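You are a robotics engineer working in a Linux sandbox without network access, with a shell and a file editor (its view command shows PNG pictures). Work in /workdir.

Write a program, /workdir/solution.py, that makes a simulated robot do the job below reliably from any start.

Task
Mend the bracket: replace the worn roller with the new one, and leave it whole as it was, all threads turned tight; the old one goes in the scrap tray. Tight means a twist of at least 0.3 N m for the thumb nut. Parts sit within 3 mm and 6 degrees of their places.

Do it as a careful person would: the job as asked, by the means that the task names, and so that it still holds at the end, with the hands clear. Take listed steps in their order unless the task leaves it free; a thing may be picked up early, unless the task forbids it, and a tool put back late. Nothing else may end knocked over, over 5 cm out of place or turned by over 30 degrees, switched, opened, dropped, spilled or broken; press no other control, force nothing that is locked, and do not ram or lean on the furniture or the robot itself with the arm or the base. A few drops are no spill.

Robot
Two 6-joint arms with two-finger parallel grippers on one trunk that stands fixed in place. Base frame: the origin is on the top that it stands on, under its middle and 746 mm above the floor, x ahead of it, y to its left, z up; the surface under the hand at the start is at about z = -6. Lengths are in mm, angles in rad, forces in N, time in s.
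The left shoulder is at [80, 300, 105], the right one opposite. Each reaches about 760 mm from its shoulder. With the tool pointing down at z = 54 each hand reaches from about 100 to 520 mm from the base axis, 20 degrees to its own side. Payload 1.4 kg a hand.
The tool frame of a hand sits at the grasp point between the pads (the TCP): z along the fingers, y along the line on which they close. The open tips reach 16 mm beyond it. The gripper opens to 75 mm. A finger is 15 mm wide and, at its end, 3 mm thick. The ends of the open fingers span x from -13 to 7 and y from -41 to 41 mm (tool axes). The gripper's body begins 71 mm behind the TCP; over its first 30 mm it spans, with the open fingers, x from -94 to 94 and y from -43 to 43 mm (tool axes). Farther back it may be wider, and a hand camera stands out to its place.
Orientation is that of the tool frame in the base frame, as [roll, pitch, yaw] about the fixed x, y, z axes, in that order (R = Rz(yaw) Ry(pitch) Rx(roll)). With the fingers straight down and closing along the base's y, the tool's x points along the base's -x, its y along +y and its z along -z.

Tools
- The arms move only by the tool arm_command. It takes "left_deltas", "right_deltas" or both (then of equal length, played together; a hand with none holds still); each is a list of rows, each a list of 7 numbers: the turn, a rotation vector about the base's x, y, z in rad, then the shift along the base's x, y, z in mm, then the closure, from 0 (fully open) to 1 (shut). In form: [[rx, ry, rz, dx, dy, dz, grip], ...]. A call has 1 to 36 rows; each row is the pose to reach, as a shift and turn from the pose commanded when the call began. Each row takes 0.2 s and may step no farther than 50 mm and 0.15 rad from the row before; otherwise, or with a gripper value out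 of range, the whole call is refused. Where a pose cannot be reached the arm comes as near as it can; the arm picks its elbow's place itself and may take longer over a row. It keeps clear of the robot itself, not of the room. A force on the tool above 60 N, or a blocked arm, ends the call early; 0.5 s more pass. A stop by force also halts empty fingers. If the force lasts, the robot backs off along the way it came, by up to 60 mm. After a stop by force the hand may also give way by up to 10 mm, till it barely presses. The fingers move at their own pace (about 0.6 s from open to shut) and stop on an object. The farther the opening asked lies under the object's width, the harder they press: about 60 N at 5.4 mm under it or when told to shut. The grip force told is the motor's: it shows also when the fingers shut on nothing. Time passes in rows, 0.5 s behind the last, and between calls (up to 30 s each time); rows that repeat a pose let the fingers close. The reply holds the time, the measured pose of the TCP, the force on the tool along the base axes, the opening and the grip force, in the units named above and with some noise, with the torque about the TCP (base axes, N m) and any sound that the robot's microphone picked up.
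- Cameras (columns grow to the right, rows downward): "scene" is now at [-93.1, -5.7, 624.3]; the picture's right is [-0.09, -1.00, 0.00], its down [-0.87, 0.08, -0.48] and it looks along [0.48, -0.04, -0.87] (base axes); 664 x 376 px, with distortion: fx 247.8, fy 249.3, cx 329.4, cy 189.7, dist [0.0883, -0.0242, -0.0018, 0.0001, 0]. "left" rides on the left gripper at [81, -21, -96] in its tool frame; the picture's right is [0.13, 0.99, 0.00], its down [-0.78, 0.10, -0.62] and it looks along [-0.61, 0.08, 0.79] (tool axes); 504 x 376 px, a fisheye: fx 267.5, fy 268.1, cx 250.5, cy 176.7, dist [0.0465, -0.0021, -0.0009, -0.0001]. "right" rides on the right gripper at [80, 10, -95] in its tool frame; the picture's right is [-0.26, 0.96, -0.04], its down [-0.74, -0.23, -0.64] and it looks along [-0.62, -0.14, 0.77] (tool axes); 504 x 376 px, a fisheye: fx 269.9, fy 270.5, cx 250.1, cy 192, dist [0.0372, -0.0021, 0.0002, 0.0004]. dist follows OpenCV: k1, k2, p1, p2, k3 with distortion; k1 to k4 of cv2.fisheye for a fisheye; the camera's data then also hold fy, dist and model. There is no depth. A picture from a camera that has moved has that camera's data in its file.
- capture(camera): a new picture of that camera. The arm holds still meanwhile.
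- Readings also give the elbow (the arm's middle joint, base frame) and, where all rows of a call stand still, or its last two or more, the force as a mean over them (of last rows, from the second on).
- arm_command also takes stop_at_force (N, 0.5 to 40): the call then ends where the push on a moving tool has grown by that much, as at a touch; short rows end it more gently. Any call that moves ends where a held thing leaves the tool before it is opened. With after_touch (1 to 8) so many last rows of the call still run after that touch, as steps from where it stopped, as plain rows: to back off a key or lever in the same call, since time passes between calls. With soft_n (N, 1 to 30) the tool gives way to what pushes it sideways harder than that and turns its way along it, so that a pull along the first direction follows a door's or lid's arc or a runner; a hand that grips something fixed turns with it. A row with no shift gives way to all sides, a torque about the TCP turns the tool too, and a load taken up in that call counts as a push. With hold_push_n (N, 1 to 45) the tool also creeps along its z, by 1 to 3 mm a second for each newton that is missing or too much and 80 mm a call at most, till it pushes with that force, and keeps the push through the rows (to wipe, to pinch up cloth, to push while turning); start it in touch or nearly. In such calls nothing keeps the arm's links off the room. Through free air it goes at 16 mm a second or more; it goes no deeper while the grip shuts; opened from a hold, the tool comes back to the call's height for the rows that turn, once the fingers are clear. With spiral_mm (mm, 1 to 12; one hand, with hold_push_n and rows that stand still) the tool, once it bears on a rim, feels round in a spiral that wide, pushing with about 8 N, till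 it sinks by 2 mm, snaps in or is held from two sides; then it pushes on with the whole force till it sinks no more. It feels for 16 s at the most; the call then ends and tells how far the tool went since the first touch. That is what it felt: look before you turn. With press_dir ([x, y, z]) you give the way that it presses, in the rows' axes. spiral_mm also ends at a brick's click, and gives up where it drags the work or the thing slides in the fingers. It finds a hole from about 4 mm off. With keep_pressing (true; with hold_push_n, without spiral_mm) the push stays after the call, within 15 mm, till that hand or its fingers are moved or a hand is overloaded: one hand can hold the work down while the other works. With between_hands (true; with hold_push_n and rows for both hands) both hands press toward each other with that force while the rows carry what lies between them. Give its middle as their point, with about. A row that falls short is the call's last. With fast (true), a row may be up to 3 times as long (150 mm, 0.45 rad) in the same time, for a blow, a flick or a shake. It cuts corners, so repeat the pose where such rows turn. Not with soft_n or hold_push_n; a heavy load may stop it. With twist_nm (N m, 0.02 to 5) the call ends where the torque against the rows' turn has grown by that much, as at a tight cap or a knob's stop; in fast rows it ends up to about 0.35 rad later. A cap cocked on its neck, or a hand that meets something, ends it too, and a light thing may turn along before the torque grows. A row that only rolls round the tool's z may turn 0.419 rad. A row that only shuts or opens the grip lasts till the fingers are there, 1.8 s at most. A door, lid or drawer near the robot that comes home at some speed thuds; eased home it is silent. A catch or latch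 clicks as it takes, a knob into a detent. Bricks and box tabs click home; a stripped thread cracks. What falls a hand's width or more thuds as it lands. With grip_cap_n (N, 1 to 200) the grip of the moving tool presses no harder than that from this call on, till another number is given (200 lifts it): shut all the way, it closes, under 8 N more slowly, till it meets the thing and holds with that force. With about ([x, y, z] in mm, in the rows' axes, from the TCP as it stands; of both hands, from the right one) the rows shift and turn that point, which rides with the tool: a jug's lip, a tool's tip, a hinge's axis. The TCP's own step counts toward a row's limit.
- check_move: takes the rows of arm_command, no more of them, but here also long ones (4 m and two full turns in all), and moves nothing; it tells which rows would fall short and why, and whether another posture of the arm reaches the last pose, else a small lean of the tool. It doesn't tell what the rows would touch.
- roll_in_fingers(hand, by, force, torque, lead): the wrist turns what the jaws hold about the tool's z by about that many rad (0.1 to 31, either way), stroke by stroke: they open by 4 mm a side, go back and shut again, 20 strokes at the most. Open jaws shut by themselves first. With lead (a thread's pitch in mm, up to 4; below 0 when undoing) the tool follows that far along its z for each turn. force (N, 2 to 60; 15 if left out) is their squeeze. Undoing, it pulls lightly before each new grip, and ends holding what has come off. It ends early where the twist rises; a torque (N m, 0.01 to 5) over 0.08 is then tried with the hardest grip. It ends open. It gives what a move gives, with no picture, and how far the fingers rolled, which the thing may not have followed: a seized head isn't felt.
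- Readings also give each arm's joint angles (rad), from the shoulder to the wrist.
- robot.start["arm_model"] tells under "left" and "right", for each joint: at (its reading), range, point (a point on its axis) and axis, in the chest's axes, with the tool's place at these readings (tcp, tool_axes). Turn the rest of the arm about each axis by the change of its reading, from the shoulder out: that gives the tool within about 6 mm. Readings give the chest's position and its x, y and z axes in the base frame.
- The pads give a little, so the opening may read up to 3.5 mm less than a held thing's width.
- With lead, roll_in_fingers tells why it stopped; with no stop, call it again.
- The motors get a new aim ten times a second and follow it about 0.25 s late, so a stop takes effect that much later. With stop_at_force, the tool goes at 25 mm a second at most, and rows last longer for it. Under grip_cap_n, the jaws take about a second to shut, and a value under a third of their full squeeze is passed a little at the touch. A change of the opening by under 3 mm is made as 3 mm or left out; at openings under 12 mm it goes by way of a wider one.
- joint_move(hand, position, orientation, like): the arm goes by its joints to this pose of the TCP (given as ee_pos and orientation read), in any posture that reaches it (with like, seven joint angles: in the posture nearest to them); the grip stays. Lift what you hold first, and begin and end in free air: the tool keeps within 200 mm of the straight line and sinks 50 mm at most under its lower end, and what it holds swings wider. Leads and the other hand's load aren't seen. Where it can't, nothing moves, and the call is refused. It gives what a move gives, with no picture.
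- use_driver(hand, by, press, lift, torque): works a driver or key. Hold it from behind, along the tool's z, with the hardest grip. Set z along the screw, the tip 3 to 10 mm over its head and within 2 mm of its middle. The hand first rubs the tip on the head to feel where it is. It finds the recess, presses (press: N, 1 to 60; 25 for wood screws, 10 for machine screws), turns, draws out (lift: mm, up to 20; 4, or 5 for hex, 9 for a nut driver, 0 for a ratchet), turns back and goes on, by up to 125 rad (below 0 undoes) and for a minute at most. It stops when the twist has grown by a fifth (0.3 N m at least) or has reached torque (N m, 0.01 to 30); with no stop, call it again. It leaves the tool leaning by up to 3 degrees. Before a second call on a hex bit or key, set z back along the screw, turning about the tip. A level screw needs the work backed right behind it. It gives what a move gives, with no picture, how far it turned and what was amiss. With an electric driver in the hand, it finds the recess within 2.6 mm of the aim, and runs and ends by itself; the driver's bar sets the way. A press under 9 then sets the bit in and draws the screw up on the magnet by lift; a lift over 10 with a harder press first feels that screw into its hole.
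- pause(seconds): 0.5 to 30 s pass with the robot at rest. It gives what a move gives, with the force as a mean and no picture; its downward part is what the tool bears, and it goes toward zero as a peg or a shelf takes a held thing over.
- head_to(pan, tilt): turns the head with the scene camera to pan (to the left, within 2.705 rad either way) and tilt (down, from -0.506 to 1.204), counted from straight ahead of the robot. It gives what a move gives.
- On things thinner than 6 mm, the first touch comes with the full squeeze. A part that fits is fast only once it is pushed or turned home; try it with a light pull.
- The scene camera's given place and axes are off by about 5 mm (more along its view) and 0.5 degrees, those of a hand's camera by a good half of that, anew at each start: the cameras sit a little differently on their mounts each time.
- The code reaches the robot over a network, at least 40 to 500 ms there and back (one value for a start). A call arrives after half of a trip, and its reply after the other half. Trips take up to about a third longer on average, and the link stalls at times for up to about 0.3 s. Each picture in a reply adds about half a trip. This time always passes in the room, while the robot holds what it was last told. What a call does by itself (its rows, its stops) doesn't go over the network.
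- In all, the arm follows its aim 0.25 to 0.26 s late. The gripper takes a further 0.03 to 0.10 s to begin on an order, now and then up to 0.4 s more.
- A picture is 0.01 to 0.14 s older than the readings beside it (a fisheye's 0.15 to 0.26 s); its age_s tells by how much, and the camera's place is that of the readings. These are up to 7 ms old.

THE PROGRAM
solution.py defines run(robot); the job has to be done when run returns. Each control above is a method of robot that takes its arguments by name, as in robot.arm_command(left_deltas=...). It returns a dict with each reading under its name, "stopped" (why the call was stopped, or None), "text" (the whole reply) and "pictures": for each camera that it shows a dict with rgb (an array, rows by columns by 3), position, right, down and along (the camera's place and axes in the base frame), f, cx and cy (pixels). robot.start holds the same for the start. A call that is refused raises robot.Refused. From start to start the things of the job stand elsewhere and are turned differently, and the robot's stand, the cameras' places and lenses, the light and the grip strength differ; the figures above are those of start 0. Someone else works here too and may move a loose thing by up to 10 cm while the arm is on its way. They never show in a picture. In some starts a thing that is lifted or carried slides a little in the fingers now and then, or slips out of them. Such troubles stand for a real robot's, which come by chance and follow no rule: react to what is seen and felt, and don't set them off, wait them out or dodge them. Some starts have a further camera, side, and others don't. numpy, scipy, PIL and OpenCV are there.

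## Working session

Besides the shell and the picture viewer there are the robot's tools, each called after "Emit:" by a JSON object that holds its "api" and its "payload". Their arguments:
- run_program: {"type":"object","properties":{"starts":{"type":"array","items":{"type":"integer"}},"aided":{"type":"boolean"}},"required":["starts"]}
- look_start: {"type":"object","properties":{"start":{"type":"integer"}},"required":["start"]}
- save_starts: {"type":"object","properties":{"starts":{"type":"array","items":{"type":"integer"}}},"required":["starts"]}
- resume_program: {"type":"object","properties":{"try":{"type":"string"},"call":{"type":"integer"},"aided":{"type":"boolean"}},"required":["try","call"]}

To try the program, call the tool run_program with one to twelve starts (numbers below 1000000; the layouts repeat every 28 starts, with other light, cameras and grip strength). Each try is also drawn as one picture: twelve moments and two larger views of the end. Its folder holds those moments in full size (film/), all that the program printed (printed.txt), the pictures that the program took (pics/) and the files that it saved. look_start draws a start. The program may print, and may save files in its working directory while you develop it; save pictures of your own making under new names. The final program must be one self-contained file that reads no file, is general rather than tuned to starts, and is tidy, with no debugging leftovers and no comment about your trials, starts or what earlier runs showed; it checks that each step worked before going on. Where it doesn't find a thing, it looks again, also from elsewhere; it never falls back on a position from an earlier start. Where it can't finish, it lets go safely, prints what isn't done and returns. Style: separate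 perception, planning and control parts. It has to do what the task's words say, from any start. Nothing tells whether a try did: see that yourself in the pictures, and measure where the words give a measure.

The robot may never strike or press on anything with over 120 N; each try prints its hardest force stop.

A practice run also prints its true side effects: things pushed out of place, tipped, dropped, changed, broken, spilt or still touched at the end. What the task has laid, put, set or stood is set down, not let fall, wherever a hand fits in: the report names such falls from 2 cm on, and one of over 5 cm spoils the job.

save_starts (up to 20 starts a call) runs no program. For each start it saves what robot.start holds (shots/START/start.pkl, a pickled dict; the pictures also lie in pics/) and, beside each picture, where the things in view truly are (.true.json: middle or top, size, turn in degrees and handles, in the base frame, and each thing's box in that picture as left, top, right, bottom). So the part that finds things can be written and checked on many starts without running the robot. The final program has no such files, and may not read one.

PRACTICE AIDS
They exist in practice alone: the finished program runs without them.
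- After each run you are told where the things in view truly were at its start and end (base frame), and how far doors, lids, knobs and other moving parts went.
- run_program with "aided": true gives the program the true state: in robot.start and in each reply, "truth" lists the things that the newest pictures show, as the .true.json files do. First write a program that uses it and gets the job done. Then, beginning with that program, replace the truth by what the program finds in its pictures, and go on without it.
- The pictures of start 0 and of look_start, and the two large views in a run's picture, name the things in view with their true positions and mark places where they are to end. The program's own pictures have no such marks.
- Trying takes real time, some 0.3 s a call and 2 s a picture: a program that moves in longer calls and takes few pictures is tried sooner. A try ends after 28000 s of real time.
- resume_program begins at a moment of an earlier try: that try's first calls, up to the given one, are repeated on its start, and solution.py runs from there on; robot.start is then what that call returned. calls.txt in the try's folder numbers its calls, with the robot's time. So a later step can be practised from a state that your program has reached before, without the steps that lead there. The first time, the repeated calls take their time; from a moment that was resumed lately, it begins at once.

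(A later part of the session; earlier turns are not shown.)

Emit:
{"api": "run_program", "payload": {"starts": [19], "aided": true}}

```text
start 19: the program ran to its end; ended at 746 s after 436 calls; force stops 1, the hardest at 60 N; side effects: none; picture: runs/006_start19/film.png
truly, at the start (base frame, mm): bracket plate middle [320.0, -123.0, 48.0], turned -80.0 degrees; new roller middle [404.0, -357.0, 8.0], turned -69.0 degrees; roller middle [336.0, -211.0, 31.0], turned -80.0 degrees; nylon spacer middle [304.0, -34.0, 56.0], turned -80.0 degrees; axle brace middle [320.0, -123.0, 71.0], turned -80.0 degrees; idler arm middle [311.0, -74.0, 88.0], turned -80.0 degrees; damping bush middle [336.0, -211.0, 83.0], turned -80.0 degrees; retaining ring middle [304.0, -34.0, 46.0], turned -80.0 degrees; retaining ring middle [336.0, -211.0, 46.0], turned -80.0 degrees; thumb nut middle [304.0, -34.0, 97.0], turned -80.0 degrees; thumb nut middle [336.0, -211.0, 97.0], turned -80.0 degrees; worn roller middle [304.0, -34.0, 31.0], turned -80.0 degrees; scrap top [483.0, 239.0, 1.0], turned -99.0 degrees; scrap tray middle [483.0, 239.0, 10.0], turned -99.0 degrees; leaflet middle [662.0, -284.0, 126.0], turned -84.0 degrees
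truly, at the end (base frame, mm): bracket plate middle [214.0, -278.0, 48.0], turned -62.0 degrees; new roller middle [404.0, -357.0, 8.0], turned -69.0 degrees; roller middle [256.0, -357.0, 31.0], turned -62.0 degrees; nylon spacer middle [172.0, -199.0, 56.0], turned -62.0 degrees; axle brace middle [214.0, -279.0, 71.0], turned -62.0 degrees; idler arm middle [191.0, -235.0, 88.0], turned -62.0 degrees; damping bush middle [172.0, -199.0, 83.0], turned -58.0 degrees; damping bush middle [257.0, -357.0, 83.0], turned -60.0 degrees; retaining ring middle [171.0, -199.0, 46.0], turned -62.0 degrees; retaining ring middle [256.0, -357.0, 46.0], turned -62.0 degrees; thumb nut middle [149.0, -328.0, 6.0], turned -110.0 degrees; thumb nut middle [256.0, -357.0, 103.0], turned 41.0 degrees; worn roller middle [172.0, -199.0, 31.0], turned -57.0 degrees; scrap top [483.0, 239.0, 1.0], turned -99.0 degrees; scrap tray middle [483.0, 239.0, 10.0], turned -99.0 degrees; leaflet middle [662.0, -284.0, 126.0], turned -84.0 degrees
tips [-95.22   0.01  36.29] lag [-0.03 -0.64 -3.94  4.24 -1.29 -1.9 ] F [-1.  -1.  -0.4] T [ 0.01  0.01 -0.03] open 69.1 0.0
look 98 at worn 225 0.02 [-0.1  -0.55 -0.17 -0.07 -0.04  0.05] [ 320.04 -119.92  -79.3 ] 0.9455
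   # 417 None ['stops so far: 1, the hardest at 60 N']
grip tips [-94.71   0.27  34.6 ] lag [-1.23  0.    1.47 -1.85 -1.25 -3.1 ] F [-0.7 -0.7 -1. ] T [-0.01 -0.05  0.01] open 0.0 0.0
   # 418 None ['stops so far: 1, the hardest at 60 N']
lift tips [-95.03   0.16  43.54] lag [-0.31  8.33  1.04 -3.75 -1.12 -2.17] F [-1.3 -2.1 -0.2] T [0.03 0.   0.  ] open 0.0 0.1
   # 419 None ['stops so far: 1, the hardest at 60 N']
up tips [-94.09  -0.02 131.38] lag [-1.62  4.74  7.75 -3.82 -0.48 -2.46] F [2.1 2.5 0.9] T [-0.06 -0.01  0.02] open 0.0 0.0
look 99 up worn 278 0.0 [ 0.01  0.    0.    0.   -0.   -0.  ] [ 320.04 -119.92  -79.3 ] 0.9455
[([214.0, -278.0, 48.0], -62.0, 0)]
   # 421 None ["right hand out of reach, approached as far as the arm can: row 18 (row 18: the arm would meet the robot's body; short by 18.0 mm and 0.0 rad)", 'stops so far: 1, the hardest at 60 N']
look 100 held worn 173 0.06 [ 0.49 -0.82 -1.44 -0.19 -0.16  0.  ] [ 320.04 -119.92  -79.3 ] 0.9455
   # 423 None ["right hand out of reach, approached as far as the arm can: row 1 (row 1: the arm would meet the robot's body; short by 3.0 mm and 0.0 rad)", 'stops so far: 1, the hardest at 60 N']
down tips [ -19.82 -278.93   50.34] lag [0. 0. 0. 0. 0. 0.] F [-0.9  0.8  0.4] T [-0.03  0.    0.01] open 0.0 0.1
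   # 424 None ['stops so far: 1, the hardest at 60 N']
   # 425 None ['stops so far: 1, the hardest at 60 N']
look 101 table worn 172 0.09 [ 1.06 -1.04 -1.99 -0.25 -0.25 -0.04] [ 320.04 -119.92  -79.3 ] 0.9455
   # 427 None ['stops so far: 1, the hardest at 60 N']
look 102 bare post 346 0.0 [-0.   -0.06 -0.01 -0.01 -0.   -0.01] [ 320.04 -119.92  -79.3 ] 0.9455
   # 429 None ['stops so far: 1, the hardest at 60 N']
look 103 bare post 123 0.0 [ 0.  0. -0.  0.  0. -0.] [ 320.04 -119.92  -79.3 ] 0.9455
   # 431 None ['stops so far: 1, the hardest at 60 N']
look 104 bare post 343 0.01 [ 0.   -0.05 -0.01 -0.01 -0.   -0.  ] [ 320.04 -119.92  -79.3 ] 0.9455
   # 433 None ['stops so far: 1, the hardest at 60 N']
look 105 bare post 314 0.0 [-0.02 -0.05 -0.01 -0.01 -0.    0.01] [ 320.04 -119.92  -79.3 ] 0.9455
   # 435 None ['stops so far: 1, the hardest at 60 N']
look 106 bare post 295 0.0 [ 0.   -0.07 -0.02 -0.01 -0.   -0.  ] [ 320.04 -119.92  -79.3 ] 0.9455
real 1017 in calls 978 cpu 41
```

```bash
cd /workdir && ls && wc -l src/*.py tools/*.py && cat src/a_geometry.py src/b_shapes.py src/c_parts.py
```

```text
pics
runs
shots
solution.py
src
start0
tools
view
   78 src/a_geometry.py
   80 src/b_shapes.py
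   19 src/c_parts.py
  257 src/d_photo.py
  153 src/e_calib.py
  139 src/m_arm.py
   32 tools/cam.py
   13 tools/dev.py
   28 tools/exp1.py
   75 tools/exp2.py
   30 tools/exp_base.py
   82 tools/fingerfit.py
   43 tools/geo1.py
   38 tools/geo2.py
   41 tools/kin.py
   13 tools/kinerr.py
   28 tools/kinerr2.py
  110 tools/model.py
   23 tools/rec.py
   15 tools/sheet.py
   19 tools/t_calib.py
    6 tools/truth.py
 1322 total
"""Replaces the worn roller of a dryer roller bracket.

Lengths are in mm and angles in rad. The world frame lies close to the robot's base frame, with the
table top at z = 0. Poses are 4 x 4 matrices.
"""
import cv2
import numpy as np
from scipy import ndimage
from scipy.spatial.transform import Rotation

# ======================================================================================
# Geometry
# ======================================================================================

UP = np.array([0.0, 0.0, 1.0])
norm = np.linalg.norm
inv = np.linalg.inv


class Trouble(Exception):
    """A step has not worked."""


def wrap(angle):
    return (angle + np.pi) % (2 * np.pi) - np.pi


def bearing(vector):
    return np.arctan2(vector[1], vector[0])


def along(angle):
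    return np.array([np.cos(angle), np.sin(angle), 0.0])


def rotation(vector):
    return cv2.Rodrigues(np.asarray(vector, float))[0]


def pose_of(shift=(0, 0, 0), turn=(0, 0, 0)):
    pose = np.eye(4)
    pose[:3, :3], pose[:3, 3] = rotation(turn), shift
    return pose


def flat_pose(x, y, yaw=0.0, z=0.0):
    return pose_of((x, y, z), (0, 0, yaw))


def nudge(six):
    return pose_of(six[:3], six[3:])


def six_of(pose):
    return np.r_[pose[:3, 3], Rotation.from_matrix(pose[:3, :3]).as_rotvec()]


def apply(pose, points):
    return np.asarray(points, float) @ pose[:3, :3].T + pose[:3, 3]


def raised(pose, height):
    return pose_of(UP * height) @ pose


def tilt_of(pose):
    return np.arccos(np.clip(pose[2, 2], -1, 1))


def jacobian(function, x, step=1e-5):
    here = function(x)
    return np.stack([(function(x + step * e) - here) / step for e in np.eye(len(x))], -1)


def spread(*sigmas):
    return np.diag(np.square(np.array(sigmas, float)))


# ======================================================================================
# Perception: the shapes of the things, at their nominal size
# ======================================================================================

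# The way in which the colour changes from just outside an outline to just inside it.
RED, GREEN, BLUE = (1, -0.6, -0.4), (-0.7, 1, -0.3), (-0.8, -0.2, 1)
YELLOW, LIGHT, DARK = (0.55, 0.45, -1), (0.45, 0.55, 0.7), (-0.58, -0.58, -0.58)
EITHER = (0, 0, 0)


class Solid:
    """An upright profile of (radius, height) pairs, swept round a point or a core rectangle.

    With a single pair it is a flat mark. Without a tint it only hides what lies behind it.
    """

    def __init__(self, profile, tint, at=(0, 0), core=(0, 0), gap=3.0):
        self.profile, self.tint = np.array(profile, float), tint
        self.at, self.core = np.array(at, float), np.array(core, float)
        self.is_mark = len(profile) == 1
        self.radius = self.profile[:, 0].max()
        steps = max(3, round(self.radius * np.pi / 2 / gap)) if self.radius > 0 else 0
        angles = (np.arange(4 * steps) + 0.5) * np.pi / 2 / max(steps, 1)
        normals = [(np.cos(a), np.sin(a)) for a in angles]
        corners = [np.sign(n) for n in normals]
        for axis, order in ((0, 1), (1, -1)):
            count = round(self.core[axis] / gap * 1.2)
            for side in (1, -1):
                corners += [((2 * k + 1) / count - 1, side)[::order] for k in range(count)]
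                normals += [(0, side)[::order]] * count
        self.corners = np.array(corners)
        self.normals = np.c_[normals, np.zeros(len(normals))]

    def outline(self, eye):
        """Edge points with their tangents and outward ways, and which of them the eye sees."""
        out = self.normals
        foot = np.c_[self.corners * self.core + self.at, np.zeros(len(out))]
        rise = np.diff(self.profile, axis=0)
        faces = np.vstack([[0, -1], rise[:, ::-1] * [1, -1] / norm(rise, axis=1)[:, None], [0, 1]])
        pieces = []
        for (radius, height), below, above in zip(self.profile, faces, faces[1:]):
            points = foot + radius * out + height * UP
            sight = np.c_[((eye - points) * out).sum(1), eye[2] - points[:, 2]]
            seen = sight[:, 1] > 0 if self.is_mark else (sight @ below) * (sight @ above) < 0
            slant = (1, 0) if self.is_mark else below + above
            pieces.append((points, np.cross(UP, out), slant[0] * out + slant[1] * UP, seen))
        if not self.core.any():
            toward = eye[:2] - self.at
            for (radius, height), (wider, higher) in zip(self.profile, rise):
                cosine = (radius + wider * (eye[2] - height) / higher) / max(norm(toward), 1e-6)
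                share = np.array([[0.2], [0.5], [0.8]])
                for side in (1, -1):
                    way = along(bearing(toward) + side * np.arccos(np.clip(cosine, -1, 1)))
                    slope = way * wider + UP * higher
                    points = np.r_[self.at, height] + way * radius + share * slope
                    pieces.append((points, np.tile(slope / higher, (3, 1)), np.tile(way, (3, 1)),
                                   np.full(3, abs(cosine) < 0.9 and higher > 4)))
        return [np.concatenate(column) for column in zip(*pieces)]

    def hides(self, eye, points, margin=0.8):
        """Which of the points lie behind this solid."""
        sight = eye - points
        climb = np.where(np.abs(sight[:, 2]) < 1e-6, 1e-6, sight[:, 2])
        ends = np.sort(np.clip((self.profile[[0, -1], 1:] - points[:, 2]) / climb, 0.003, 1), axis=0)
        shares = ends[0] + np.linspace(0, 1, 9)[:, None] * (ends[1] - ends[0])
        off = points[:, :2] + shares[..., None] * sight[:, :2] - self.at
        distance = norm(np.maximum(np.abs(off) - self.core, 0), axis=2).min(0)
        return (distance < self.radius + margin) & (ends[1] > ends[0])


def drum(radius, low, high, bevel=0.0):
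    if not bevel:
        return [(radius, low), (radius, high)]
    return [(radius - bevel, low), (radius, low + bevel), (radius, high - bevel), (radius - bevel, high)]


def hole(radius, height, tint, at=(0, 0)):
    return Solid([(radius, height)], -np.array(tint), at, gap=1.8)


POST_X = 95.0
POST_TOP = 109.0
PLATE_TOP = 14.9

PLATE = [Solid([(0, PLATE_TOP)], EITHER, core=(149.9, 59.9)),
         Solid([(0, PLATE_TOP)], EITHER, (0, -41.9), core=(50.2, 8.2))]
PLATE += [hole(3.4, PLATE_TOP, LIGHT, (x, y)) for x in (-138.4, 138.4) for y in (-42, 42)]
PLATE += [Solid(drum(5, PLATE_TOP, POST_TOP), None, (x, 0)) for x in (-POST_X, POST_X)]

SHAPES = dict(
    roller=[Solid(drum(27.7, 0, 24, 2), BLUE)],
    worn=[Solid(drum(27.7, 0, 24, 2), DARK)],
    ring=[Solid(drum(14.7, 0, 8), YELLOW)],
    spacer=[Solid(drum(11, 0, 12), LIGHT)],
    brace=[Solid(drum(10.8, 0, 9.6), DARK, core=(100.9, 3.9))],
    idler=[Solid(drum(10, 0, 8), None, (-58, 0), core=(41, 3)), hole(3.45, 8, YELLOW, (-58, 0)),
           Solid(drum(21.05, 8.8, 31), LIGHT, (-15.9, 0)), Solid(drum(6.05, 31, 32.4), DARK, (-15.9, 0), gap=2)],
    bush=[Solid(drum(11.6, 0, 9), GREEN)],
    nut=[Solid(drum(14.65, 6.2, 20, 1), RED), hole(3.85, 20, RED)])
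```

```bash
cd /workdir && cat src/d_photo.py
```

```text
# ======================================================================================
# Perception: pictures
# ======================================================================================

class Lens:
    """Maps between points in a camera's frame and its pixels."""

    def __init__(self, picture):
        self.focal = np.array([picture["f"], picture.get("fy", picture["f"])], float)
        self.centre = np.array([picture["cx"], picture["cy"]], float)
        self.fisheye = picture.get("model") == "fisheye"
        self.k = np.r_[picture.get("dist", []), np.zeros(5)][:5]

    def _bend(self, angle):
        return 1 + angle ** 2 * np.polyval(self.k[3::-1], angle ** 2)

    def project(self, points):
        if self.fisheye:
            off = np.hypot(points[..., 0], points[..., 1]) + 1e-9
            angle = np.arctan2(off, points[..., 2])
            flat = points[..., :2] * (angle * self._bend(np.minimum(angle, 1.3)) / off)[..., None]
        else:
            k1, k2, p1, p2, k3 = self.k
            x, y = np.moveaxis(points[..., :2] / np.maximum(points[..., 2:], 1.0), -1, 0)
            r2 = np.minimum(x * x + y * y, 2.6)
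            gain = 1 + r2 * (k1 + r2 * (k2 + r2 * k3)) + 2 * (p1 * y + p2 * x).clip(-0.1, 0.1)
            flat = np.stack([x * gain + p2 * r2, y * gain + p1 * r2], -1)
        return flat * self.focal + self.centre

    def rays(self, pixels):
        flat = (np.asarray(pixels, float) - self.centre) / self.focal
        if self.fisheye:
            angle = off = norm(flat, axis=-1, keepdims=True) + 1e-9
            for _ in range(8):
                angle = off / self._bend(angle)
            return np.concatenate([flat * np.sin(angle) / off, np.cos(angle)], -1)
        rays = np.concatenate([flat, np.ones_like(flat[..., :1])], -1)
        for _ in range(12):
            rays[..., :2] -= 0.8 * (self.project(rays) - pixels) / self.focal
        return rays / norm(rays, axis=-1, keepdims=True)


def stated_pose(picture):
    pose = pose_of(picture["position"])
    axes = np.array([picture["right"], picture["down"], picture["along"]]).T
    pose[:3, :3] = Rotation.from_matrix(axes).as_matrix()
    return pose


class Match:
    """How a model lies on a picture: its offset from the guess, how firmly, and how well."""

    def __init__(self, offset, information, pull, fitting):
        self.offset, self.information, self.pull = offset, information, pull
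        self.count = len(fitting)
        self.quality = fitting.sum() / max(self.count, 12)


class Photo:
    """A picture and the pose of its camera. A model is a list of (solids, world pose) pairs."""

    def __init__(self, picture, camera):
        self.lens, self.camera = Lens(picture), camera
        self.rgb = cv2.GaussianBlur(np.asarray(picture["rgb"], np.float32), (0, 0), 0.5)
        self.blocked = np.ones(self.rgb.shape[:2], np.uint8)
        self.blocked[5:-5, 5:-5] = 0

    def pixels(self, points):
        return self.lens.project(apply(inv(self.camera), points))

    def on_level(self, pixels, height):
        """Where the rays through these pixels cross a level plane."""
        rays = self.lens.rays(pixels) @ self.camera[:3, :3].T
        return self.camera[:3, 3] + rays * (height - self.camera[2, 3]) / np.minimum(rays[..., 2:], -1e-3)

    def block(self, corners, margin=4):
        """Leaves out what a convex piece of the robot covers."""
        share = np.linspace(0, 1, 5)[:, None, None, None]
        points = (corners[:, None] * share + corners[None] * (1 - share)).reshape(-1, 3)
        hull = cv2.convexHull(self.pixels(points).clip(-3000, 3000).round().astype(np.int32))
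        cv2.fillConvexPoly(self.blocked, hull, 1)
        cv2.polylines(self.blocked, [hull], True, 1, 2 * margin)

    @staticmethod
    def pick(image, pixels):
        column, row = np.moveaxis(pixels.round().astype(int), -1, 0)
        return image[row.clip(0, image.shape[0] - 1), column.clip(0, image.shape[1] - 1)]

    def shows(self, points):
        return self.pick(self.blocked, self.pixels(points)) == 0

    def unhidden(self, points, model, size, owners=None):
        """Which of the points neither the robot nor a solid of the model hides."""
        clear, number = self.shows(points), 0
        for solids, pose in model:
            back = inv(pose)
            eye = apply(back, self.camera[:3, 3]) / size
            local = apply(back, points) / size
            for solid in solids:
                asked = clear if owners is None else clear & (owners != number)
                if not solid.is_mark:
                    clear[np.flatnonzero(asked)[solid.hides(eye, local[asked])]] = False
                number += 1
        return clear

    def edges(self, model, size, others=()):
        """The model's visible edge points, with their outward normals in the picture and tints."""
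        columns = []
        for solids, pose in model:
            eye = apply(inv(pose), self.camera[:3, 3]) / size
            for solid in solids:
                points, tangents, outward, seen = solid.outline(eye)
                seen = seen & (solid.tint is not None)
                tint = EITHER if solid.tint is None else solid.tint
                columns.append((apply(pose, points[seen] * size), tangents[seen] @ pose[:3, :3].T,
                                outward[seen] @ pose[:3, :3].T, np.tile(tint, (seen.sum(), 1)),
                                np.full(seen.sum(), len(columns))))
        points, tangents, outward, tints, owners = (np.concatenate(c) for c in zip(*columns))
        keep = self.unhidden(points, list(model) + list(others), size, owners)
        points, pixels = points[keep], self.pixels(points[keep])
        normals = self.normals(points, tangents[keep])
        sense = (normals * (self.pixels(points + 0.1 * outward[keep]) - pixels)).sum(1)
        return points, normals * np.sign(sense)[:, None], tints[keep]

    def normals(self, points, tangents):
        way = self.pixels(points + 0.1 * tangents) - self.pixels(points)
        return way[:, ::-1] * [1, -1] / (norm(way, axis=1, keepdims=True) + 1e-12)

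    @staticmethod
    def contrast(change, tints):
        return np.where(tints.any(-1), (change * tints).sum(-1), norm(change, axis=-1))

    def snap(self, pixels, normals, tints, reach):
        """The likeliest edge along each normal, and a weight from 0 to 1 for it."""
        steps = np.arange(-reach - 1.5, reach + 1.6, 0.5)
        profile = 0
        for side in (-1, 0, 1):
            line = (pixels + side * normals[:, ::-1] * [1, -1])[:, None] + normals[:, None] * steps[:, None]
            profile = profile + cv2.remap(self.rgb, line.astype(np.float32), None, cv2.INTER_CUBIC,
                                          borderMode=cv2.BORDER_REPLICATE) / 3
        response = self.contrast((profile[:, :-4] - profile[:, 4:]) / 2, tints[:, None])
        before, peak, after, steps = response[:, :-2], response[:, 1:-1], response[:, 2:], steps[3:-3]
        merit = np.sqrt(np.abs(peak)) * np.exp(-(steps / reach) ** 2)
        merit *= (peak >= before) & (peak > after) & (peak > 3.5)
        best = np.arange(len(pixels)), merit.argmax(1)
        found = merit[best] > 0
        between = 0.25 * (before - after)[best] / np.minimum((before - 2 * peak + after)[best], -1e-6)
        shift = (steps[best[1]] + between) * found
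        return pixels + normals * shift[:, None], np.minimum(peak[best] / 12, 1) * found

    def slopes(self, points, frame):
        """How the points' pixels move with the six small motions of the frame."""
        return jacobian(lambda six: self.pixels(apply(frame @ nudge(six) @ inv(frame), points)), np.zeros(6))

    def guesses(self, edges_at, frame, doubt, count):
        """A few offsets within the doubt at which the edges lie on the picture's gradients."""
        rows, columns = np.gradient(cv2.GaussianBlur(self.rgb, (0, 0), 2.0), axis=(0, 1))
        gradient = np.stack([columns, rows], -1) * (self.blocked == 0)[..., None, None]
        points, normals, tints = edges_at(np.eye(4))
        random = np.random.default_rng(0)
        some = random.permutation(len(points))[:160]
        local, normals, tints = apply(inv(frame), points[some]), normals[some], tints[some]
        root = np.linalg.cholesky(doubt)
        best = np.zeros((1, 6))
        for width, many in ((1.2, 3000), (0.3, 1200), (0.1, 800)):
            offsets = np.vstack([best, best[np.arange(many) % len(best)]
                                 + random.normal(0, width, (many, 6)) @ root.T])
            turned = Rotation.from_rotvec(offsets[:, 3:]).as_matrix() @ local.T
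            pixels = self.pixels(apply(frame, turned.transpose(0, 2, 1) + offsets[:, None, :3]))
            change = -(self.pick(gradient, pixels) * normals[:, None].astype(np.float32)).sum(-1)
            order = np.argsort(-self.contrast(change, tints).clip(-3, 8).sum(1))[:20]
            best, pixels = offsets[order], pixels[order]
        kept = [0]
        for k in range(1, len(best)):
            if min(np.abs(pixels[k] - pixels[j]).mean() for j in kept) > 2:
                kept.append(k)
        return list(best[kept[:count]])

    def refine(self, edges_at, frame, doubt, offset, reaches):
        prior = inv(doubt)
        for reach in reaches:
            moved = frame @ nudge(offset)
            points, normals, tints = edges_at(moved @ inv(frame))
            if len(points) < 6:
                return Match(offset, np.zeros((6, 6)), np.zeros(6), np.zeros(len(points)))
            pixels = self.pixels(points)
            found, trust = self.snap(pixels, normals, tints, reach)
            slopes = (self.slopes(points, moved) * normals[..., None]).sum(1)
            wanted = ((found - pixels) * normals).sum(1) + slopes @ offset
            variance = 0.15 + 0.001 * len(points)  # neighbouring edge points share their errors
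            for width in (0.6, 0.4, 0.3, 0.3, 0.3):
                miss = wanted - slopes @ offset
                weighted = slopes.T * trust / (1 + (miss / (width * reach)) ** 2) ** 1.5 / variance
                offset = np.linalg.solve(weighted @ slopes + prior, weighted @ wanted)
        return Match(offset, weighted @ slopes, weighted @ wanted, np.sqrt(trust) * (np.abs(miss) < 1.0))

    def match_edges(self, edges_at, frame, doubt, good):
        """Fits edges whose frame is uncertain by the covariance doubt; searches if the fit is not good."""
        best = self.refine(edges_at, frame, doubt, np.zeros(6), (5, 3, 2, 2))
        if best.quality < good and len(edges_at(np.eye(4))[0]) >= 6:
            for offset in self.guesses(edges_at, frame, doubt, 3):
                other = self.refine(edges_at, frame, doubt, offset, (6, 4, 3, 2, 2))
                best = max(best, other, key=lambda match: match.quality)
        return best

    def match(self, model, size, doubt, others=(), good=1.0):
        """Fits a model, moved as one piece about the frame of its first member."""
        def edges_at(motion):
            return self.edges([(solids, motion @ pose) for solids, pose in model], size, others)
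        return self.match_edges(edges_at, model[0][1], doubt, good)


# ======================================================================================
# Perception: the hand in its own camera
# ======================================================================================

TIP = 16.0
FULL_OPENING = 75.0
# Cross sections of a finger in the tool frame: rear and front x, inner and outer y from its pad, z.
FINGER = np.array([(-7.0, 6.06, -0.09, 2.76, 15.95), (-30.1, 5.93, 1.11, 7.6, -10.77),
                   (-59.7, 6.13, 2.65, 21.65, -45.0), (-76.0, 6.2, 3.0, 29.0, -62.0), (-80.0, 6.2, 3.0, 29.0, -75.0)])
PALM = np.array([(x, y, z) for x in (-90, 8) for y in (-70, 70) for z in (-68, -130)], float)


def hand_pieces(opening):
    """The corners of convex pieces that cover the gripper, in the tool frame."""
    return [PALM] + [np.array([(x, side * (opening / 2 + y), cut[4]) for cut in cuts for x in cut[:2] for y in cut[2:4]])
                     for side in (1, -1) for cuts in (FINGER[:2], FINGER[1:])]


def finger_outline(opening):
    """Points and tangents on the outline that the open fingers show to their camera."""
    points, tangents = [], []
    for side in (1, -1):
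        def corner(cut, x, y):
            return np.array([FINGER[cut, x], side * (opening / 2 + FINGER[cut, y]), FINGER[cut, 4]])
        rear = corner(0, 0, 2)
        chain = [rear + 0.8 * (corner(2, 0, 2) - rear), rear, corner(0, 1, 2), corner(0, 1, 3),
                 corner(1, 1, 3), corner(2, 1, 3)]
        for start, end, count in zip(chain, chain[1:], (24, 4, 1, 12, 20)):
            points += [start + (end - start) * (k + 1) / (count + 1) for k in range(count)]
            tangents += [side * (end - start) / norm(end - start)] * count
    return np.array(points), np.array(tangents)


def find_mount(picture, stated, opening):
    """The camera's true pose in the tool frame, from the fingers' outline, and the fit's quality."""
    photo = Photo(picture, stated)
    points, tangents = finger_outline(opening)

    def edges_at(motion):
        moved = apply(motion, points)
        return moved, photo.normals(moved, tangents @ motion[:3, :3].T), np.tile(DARK, (len(points), 1))
    match = photo.match_edges(edges_at, stated, spread(2.5, 2.5, 4, 0.004, 0.004, 0.004), 1.1)
    return stated @ inv(nudge(match.offset)), match.quality
```

```bash
cd /workdir && cat src/e_calib.py src/m_arm.py
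```

```text
# ======================================================================================
# Perception: where the hands truly are
# ======================================================================================

JOINTS = [0, 1, 3, 4, 5, 6]  # the readings list a fixed joint among the six that move
TABLE_UNDER_BASE = 4.0


class Chain:
    """The kinematics of one arm as its motors tell them."""

    def __init__(self, start, side):
        model, chest = start["arm_model"][side], np.array(start["chest position"])
        self.rest = np.array(model["at"])[JOINTS]
        self.limits = np.array(model["range"])[JOINTS]
        self.pivots = np.array(model["point"])[JOINTS] + chest
        axes = np.array(model["axis"])[JOINTS]
        self.axes = axes / norm(axes, axis=1, keepdims=True)
        self.rest_tool = pose_of(np.array(model["tcp"]) + chest)
        self.rest_tool[:3, :3] = Rotation.from_matrix(np.array(model["tool_axes"]).T).as_matrix()
        self.foot = self.pivots[0] * [1, 1, 0]

    def forward(self, angles):
        """The tool's pose, and the joints' pivots and axes."""
        motion, pivots, axes = np.eye(4), [], []
        for pivot, axis, turn in zip(self.pivots, self.axes, angles - self.rest):
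            pivots.append(motion[:3, :3] @ pivot + motion[:3, 3])
            axes.append(motion[:3, :3] @ axis)
            step = pose_of(turn=axis * turn)
            step[:3, 3] = pivot - step[:3, :3] @ pivot
            motion = motion @ step
        return motion @ self.rest_tool, np.array(pivots), np.array(axes)

    def inverse(self, pose, angles=None):
        """Joint angles for a pose, regardless of their limits; None if it is too far."""
        if angles is None:
            swing = bearing(pose[:3, 3] - self.foot)
            heading = bearing(np.cross(pose[:3, 1], UP))
            angles = self.rest.copy()
            angles[[0, 5]] = np.array([swing, wrap(heading - swing)]) * np.sign(self.axes[[0, 5], 2])
        for _ in range(40):
            tool, pivots, axes = self.forward(angles)
            turn = cv2.Rodrigues(pose[:3, :3] @ tool[:3, :3].T)[0][:, 0]
            miss = np.r_[pose[:3, 3] - tool[:3, 3], 200 * turn]
            if norm(miss) < 0.01:
                return angles
            slopes = np.hstack([np.cross(axes, tool[:3, 3] - pivots), 200 * axes])
            step = np.linalg.solve(slopes @ slopes.T + 10 * np.eye(6), slopes @ miss)
            angles = angles + step * min(1, 0.4 / np.abs(step).max())
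        return None

    def slack(self, angles):
        """How far the nearest joint is from its limit."""
        return np.minimum(angles - self.limits[:, 0], self.limits[:, 1] - angles).min()

    def loads(self, angles):
        """The torque of the arm's own weight on each joint, roughly, in N m."""
        tool, pivots, axes = self.forward(angles)
        centres = np.array([pivots[0], (pivots[1] + pivots[2]) / 2, (pivots[2] + pivots[3]) / 2,
                            pivots[3], pivots[4], pivots[5] + 40 * tool[:3, 2]])
        weights = np.triu(np.tile([0, 12.0, 9.0, 5.0, 4.0, 8.0], (6, 1))) / 1000
        levers = weights @ centres - weights.sum(1)[:, None] * pivots
        return levers[:, 0] * axes[:, 1] - levers[:, 1] * axes[:, 0]


class Calibration:
    """A Kalman filter over each arm's errors, the size of the things and the bracket's place.

    An arm errs by its joints' zeros, their sag under load, the seat of its base, the seat of its
    camera, and the play in its joints, which is new after each move.
    """

    ARM_DOUBT = dict(zero=[0.01, 0.015, 0.015, 0.04, 0.04, 0.04], sag=[1e-5, 0.001, 0.002, 0.003, 0.003, 1e-5],
                     base=[7, 7, 6, 0.015, 0.015, 0.015], mount=[0.15] * 3 + [0.001] * 3,
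                     play=[0.002, 0.0008, 0.001, 0.001, 0.0012, 0.002])
    USUAL_SAG = [0, 0.0006, 0.0015, 0.011, 0.005, 0]

    def __init__(self, start):
        self.chains = {side: Chain(start, side) for side in ("left", "right")}
        self.mounts = {}
        doubts = {(side, name): sigmas for side in self.chains for name, sigmas in self.ARM_DOUBT.items()}
        doubts.update(size=[0.04], bracket=[8, 8, 0.04])
        ends = np.cumsum([len(sigmas) for sigmas in doubts.values()])
        self.slots = {key: np.arange(end - len(doubts[key]), end) for key, end in zip(doubts, ends)}
        self.state = np.zeros(ends[-1])
        self.doubt = spread(*np.concatenate(list(doubts.values())))
        self.state[self.slots["size"]] = 0.96
        for side in self.chains:
            self.state[self.slots[side, "sag"]] = self.USUAL_SAG
            self.state[self.slots[side, "base"][2]] = TABLE_UNDER_BASE

    @property
    def size(self):
        return self.state[self.slots["size"][0]]

    @property
    def bracket(self):
        return flat_pose(*self.state[self.slots["bracket"]])

    def reset(self, key, values, sigmas):
        slot = self.slots[key]
        self.state[slot] = values
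        self.doubt[slot] = self.doubt[:, slot] = 0
        self.doubt[slot, slot] = np.square(sigmas)

    def loosen(self, key, sigmas):
        self.doubt[self.slots[key], self.slots[key]] += np.square(sigmas)

    def arm_moved(self, side):
        self.reset((side, "play"), 0, self.ARM_DOUBT["play"])

    def _errors(self, side, angles, state):
        zero, sag, play = (state[self.slots[side, name]] for name in ("zero", "sag", "play"))
        return zero + play + sag * self.chains[side].loads(angles)

    def tool(self, side, angles, state=None):
        """The tool's true pose at these joint readings."""
        state = self.state if state is None else state
        bent = angles + self._errors(side, angles, state)
        return nudge(state[self.slots[side, "base"]]) @ self.chains[side].forward(bent)[0]

    def camera(self, side, angles, state=None):
        state = self.state if state is None else state
        return self.tool(side, angles, state) @ nudge(state[self.slots[side, "mount"]]) @ self.mounts[side]

    def angles_for(self, side, tool, near=None):
        """The joint readings at which the tool truly has this pose; None if it is too far."""
        bent = self.chains[side].inverse(inv(nudge(self.state[self.slots[side, "base"]])) @ tool, near)
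        if bent is None:
            return None
        angles = bent - self._errors(side, bent, self.state)
        return bent - self._errors(side, angles, self.state)

    def sensitivity(self, side, angles, frame=None):
        """How a frame (by default the bracket's) seems to move in the hand's camera with the state."""
        def seen(state):
            pose = flat_pose(*state[self.slots["bracket"]]) if frame is None else frame
            pose = inv(self.camera(side, angles, state)) @ pose
            pose[:3, 3] *= self.size / state[self.slots["size"][0]]
            return pose
        back = inv(seen(self.state))
        change = jacobian(lambda state: back @ seen(state), self.state)
        return change[[0, 1, 2, 2, 0, 1], [3, 3, 3, 1, 2, 0]]

    def learn(self, sensitivity, match):
        """Takes in a match of the bracket."""
        shared = self.doubt @ sensitivity.T
        gain = shared @ inv(np.eye(6) + match.information @ sensitivity @ shared)
        self.state = self.state + gain @ match.pull
        self.doubt = self.doubt - gain @ match.information @ shared.T
        self.doubt = (self.doubt + self.doubt.T) / 2


# ======================================================================================
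# Control: one arm
# ======================================================================================

POINTING_DOWN = np.diag([-1.0, 1.0, -1.0, 1.0])
TO_TIPS = pose_of((0, 0, TIP))
JOINT_MARGIN = 0.025


def hand_pose(tips, heading, lean=0.0):
    """The tool's pose with its fingertips at a point, facing a heading, the fingers tipped ahead by lean."""
    return flat_pose(tips[0], tips[1], heading, tips[2]) @ pose_of(turn=(0, -lean, 0)) @ POINTING_DOWN @ inv(TO_TIPS)


def tips_of(tool):
    return tool[:3, 3] + TIP * tool[:3, 2]


def heading_of(tool):
    return bearing(np.cross(tool[:3, 1], UP))


class Arm:
    """Moves one arm by joint readings and keeps track of what it was last told."""

    ROW_SHIFT, ROW_TURN, ROWS = 40.0, 0.14, 36

    def __init__(self, robot, side, calibration):
        self.robot, self.side, self.calibration = robot, side, calibration
        self.chain = calibration.chains[side]
        self.asked_opening = FULL_OPENING
        self._read(robot.start)
        self.aim = self.angles
        self.stated_mount = inv(self.chain.rest_tool) @ stated_pose(robot.start["pictures"][side])

    def _read(self, reply):
        def reading(name):
            return reply[f"{self.side}_{name}"]
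        pose = pose_of(reading("ee_pos"), Rotation.from_euler("xyz", reading("orientation")).as_rotvec())
        coarse = np.array(reading("joint angles"))[JOINTS]
        fine = self.chain.inverse(pose, coarse)
        self.angles = coarse if fine is None else fine
        self.opening, self.squeeze = reading("opening"), reading("grip_force")
        self.force, self.torque = np.array(reading("ft_force")), np.array(reading("torque"))
        self.reply = reply

    @property
    def tool(self):
        return self.calibration.tool(self.side, self.angles)

    def picture(self):
        picture = self.robot.capture(camera=self.side)["pictures"][self.side]
        self.angles = self.chain.inverse(stated_pose(picture) @ inv(self.stated_mount), self.angles)
        return picture

    def play(self, stops, opening=None, pace=1.0, **options):
        """Goes through a list of joint readings, a row or more for each. Tells why it was cut short, if so."""
        if opening is not None:
            self.asked_opening = float(np.clip(opening, 0, FULL_OPENING))
        steps, last = [], self.aim
        for angles in stops:
            count = 1
            while True:
                between = np.linspace(last, angles, count + 1)
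                poses = [self.chain.forward(a)[0] for a in between]
                moves = np.array([six_of(inv(a) @ b) for a, b in zip(poses, poses[1:])])
                need = max(norm(moves[:, :3], axis=1).max() / self.ROW_SHIFT,
                           norm(moves[:, 3:], axis=1).max() / self.ROW_TURN) / pace
                if need <= 1:
                    break
                count = max(count + 1, int(count * need))
            steps += list(between[1:])
            last = angles
        for first in range(0, len(steps), self.ROWS):
            cut = self._call(steps[first:first + self.ROWS], options)
            if cut:
                return cut
        return None

    def _call(self, steps, options):
        origin = self.chain.forward(self.aim)[0]
        rows = []
        for angles in steps:
            pose = self.chain.forward(angles)[0]
            turn = Rotation.from_matrix(pose[:3, :3] @ origin[:3, :3].T).as_rotvec()
            rows.append(np.r_[turn, (pose - origin)[:3, 3], 1 - self.asked_opening / FULL_OPENING].tolist())
        reply = self.robot.arm_command(**{f"{self.side}_deltas": rows}, **options)
        self._read(reply)
        self.calibration.arm_moved(self.side)
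        cut = reply["stopped"] or ("out of reach" if "out of reach" in reply["text"] else None)
        self.aim = self.angles if cut else steps[-1]
        return cut

    def reach(self, tool, pivot=None):
        """Joint readings for a true tool pose, leant outward about the pivot as far as the wrist needs."""
        pivot = tips_of(tool) if pivot is None else pivot
        axis = np.cross(along(bearing(pivot - self.chain.foot)), UP)
        lean, angles = 0.0, None
        while lean < 1.3:
            leant = pose_of(pivot, axis * lean) @ pose_of(-pivot) @ tool
            angles = self.calibration.angles_for(self.side, leant, angles)
            excess = 0.3 if angles is None else angles[3] - self.chain.limits[3, 1] + JOINT_MARGIN
            if excess < 0.003:
                return angles
            lean += excess / 3
        raise Trouble("a pose is out of the arm's reach")

    def line(self, goal, step=10.0, start=None):
        start = self.tool if start is None else start
        way = six_of(inv(start) @ goal)
        count = int(max(norm(way[:3]) / step, norm(way[3:]) / 0.1)) + 1
        return [self.reach(start @ nudge(way * (k + 1) / count)) for k in range(count)]

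    def arc(self, start, goal):
        """A way round the arm's foot that keeps the wrist's roll within its range."""
        def polar(tool):
            tips = tips_of(tool) - self.chain.foot
            swing, heading = bearing(tips), heading_of(tool)
            upright = hand_pose(tips, heading)[:3, :3]
            slant = rotation(-UP * swing) @ cv2.Rodrigues(tool[:3, :3] @ upright.T)[0][:, 0]
            return np.r_[norm(tips[:2]), swing, tips[2], wrap(heading - swing), slant]
        first, last = polar(start), polar(goal)
        change = np.abs(last - first)
        count = int(max(norm(change[:3] * [1, max(first[0], last[0]), 1]) / 30,
                        norm([last[1] + last[3] - first[1] - first[3], *change[4:]]) / 0.125)) + 1
        stops = []
        for radius, swing, height, roll, *slant in np.linspace(first, last, count + 1)[1:]:
            tips = self.chain.foot + along(swing) * radius + UP * height
            stops.append(self.reach(pose_of(tips, rotation(UP * swing) @ slant) @ hand_pose((0, 0, 0), swing + roll)))
        return stops

    def travel(self, goal, height=140.0, opening=None):
        start = self.tool
        up = raised(start, max(0, height - tips_of(start)[2]))
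        over = raised(goal, max(0, height - tips_of(goal)[2]))
        stops = self.line(up, 25) + self.arc(up, over) + self.line(goal, 25, over)
        return self.play(stops + stops[-1:], opening)
```

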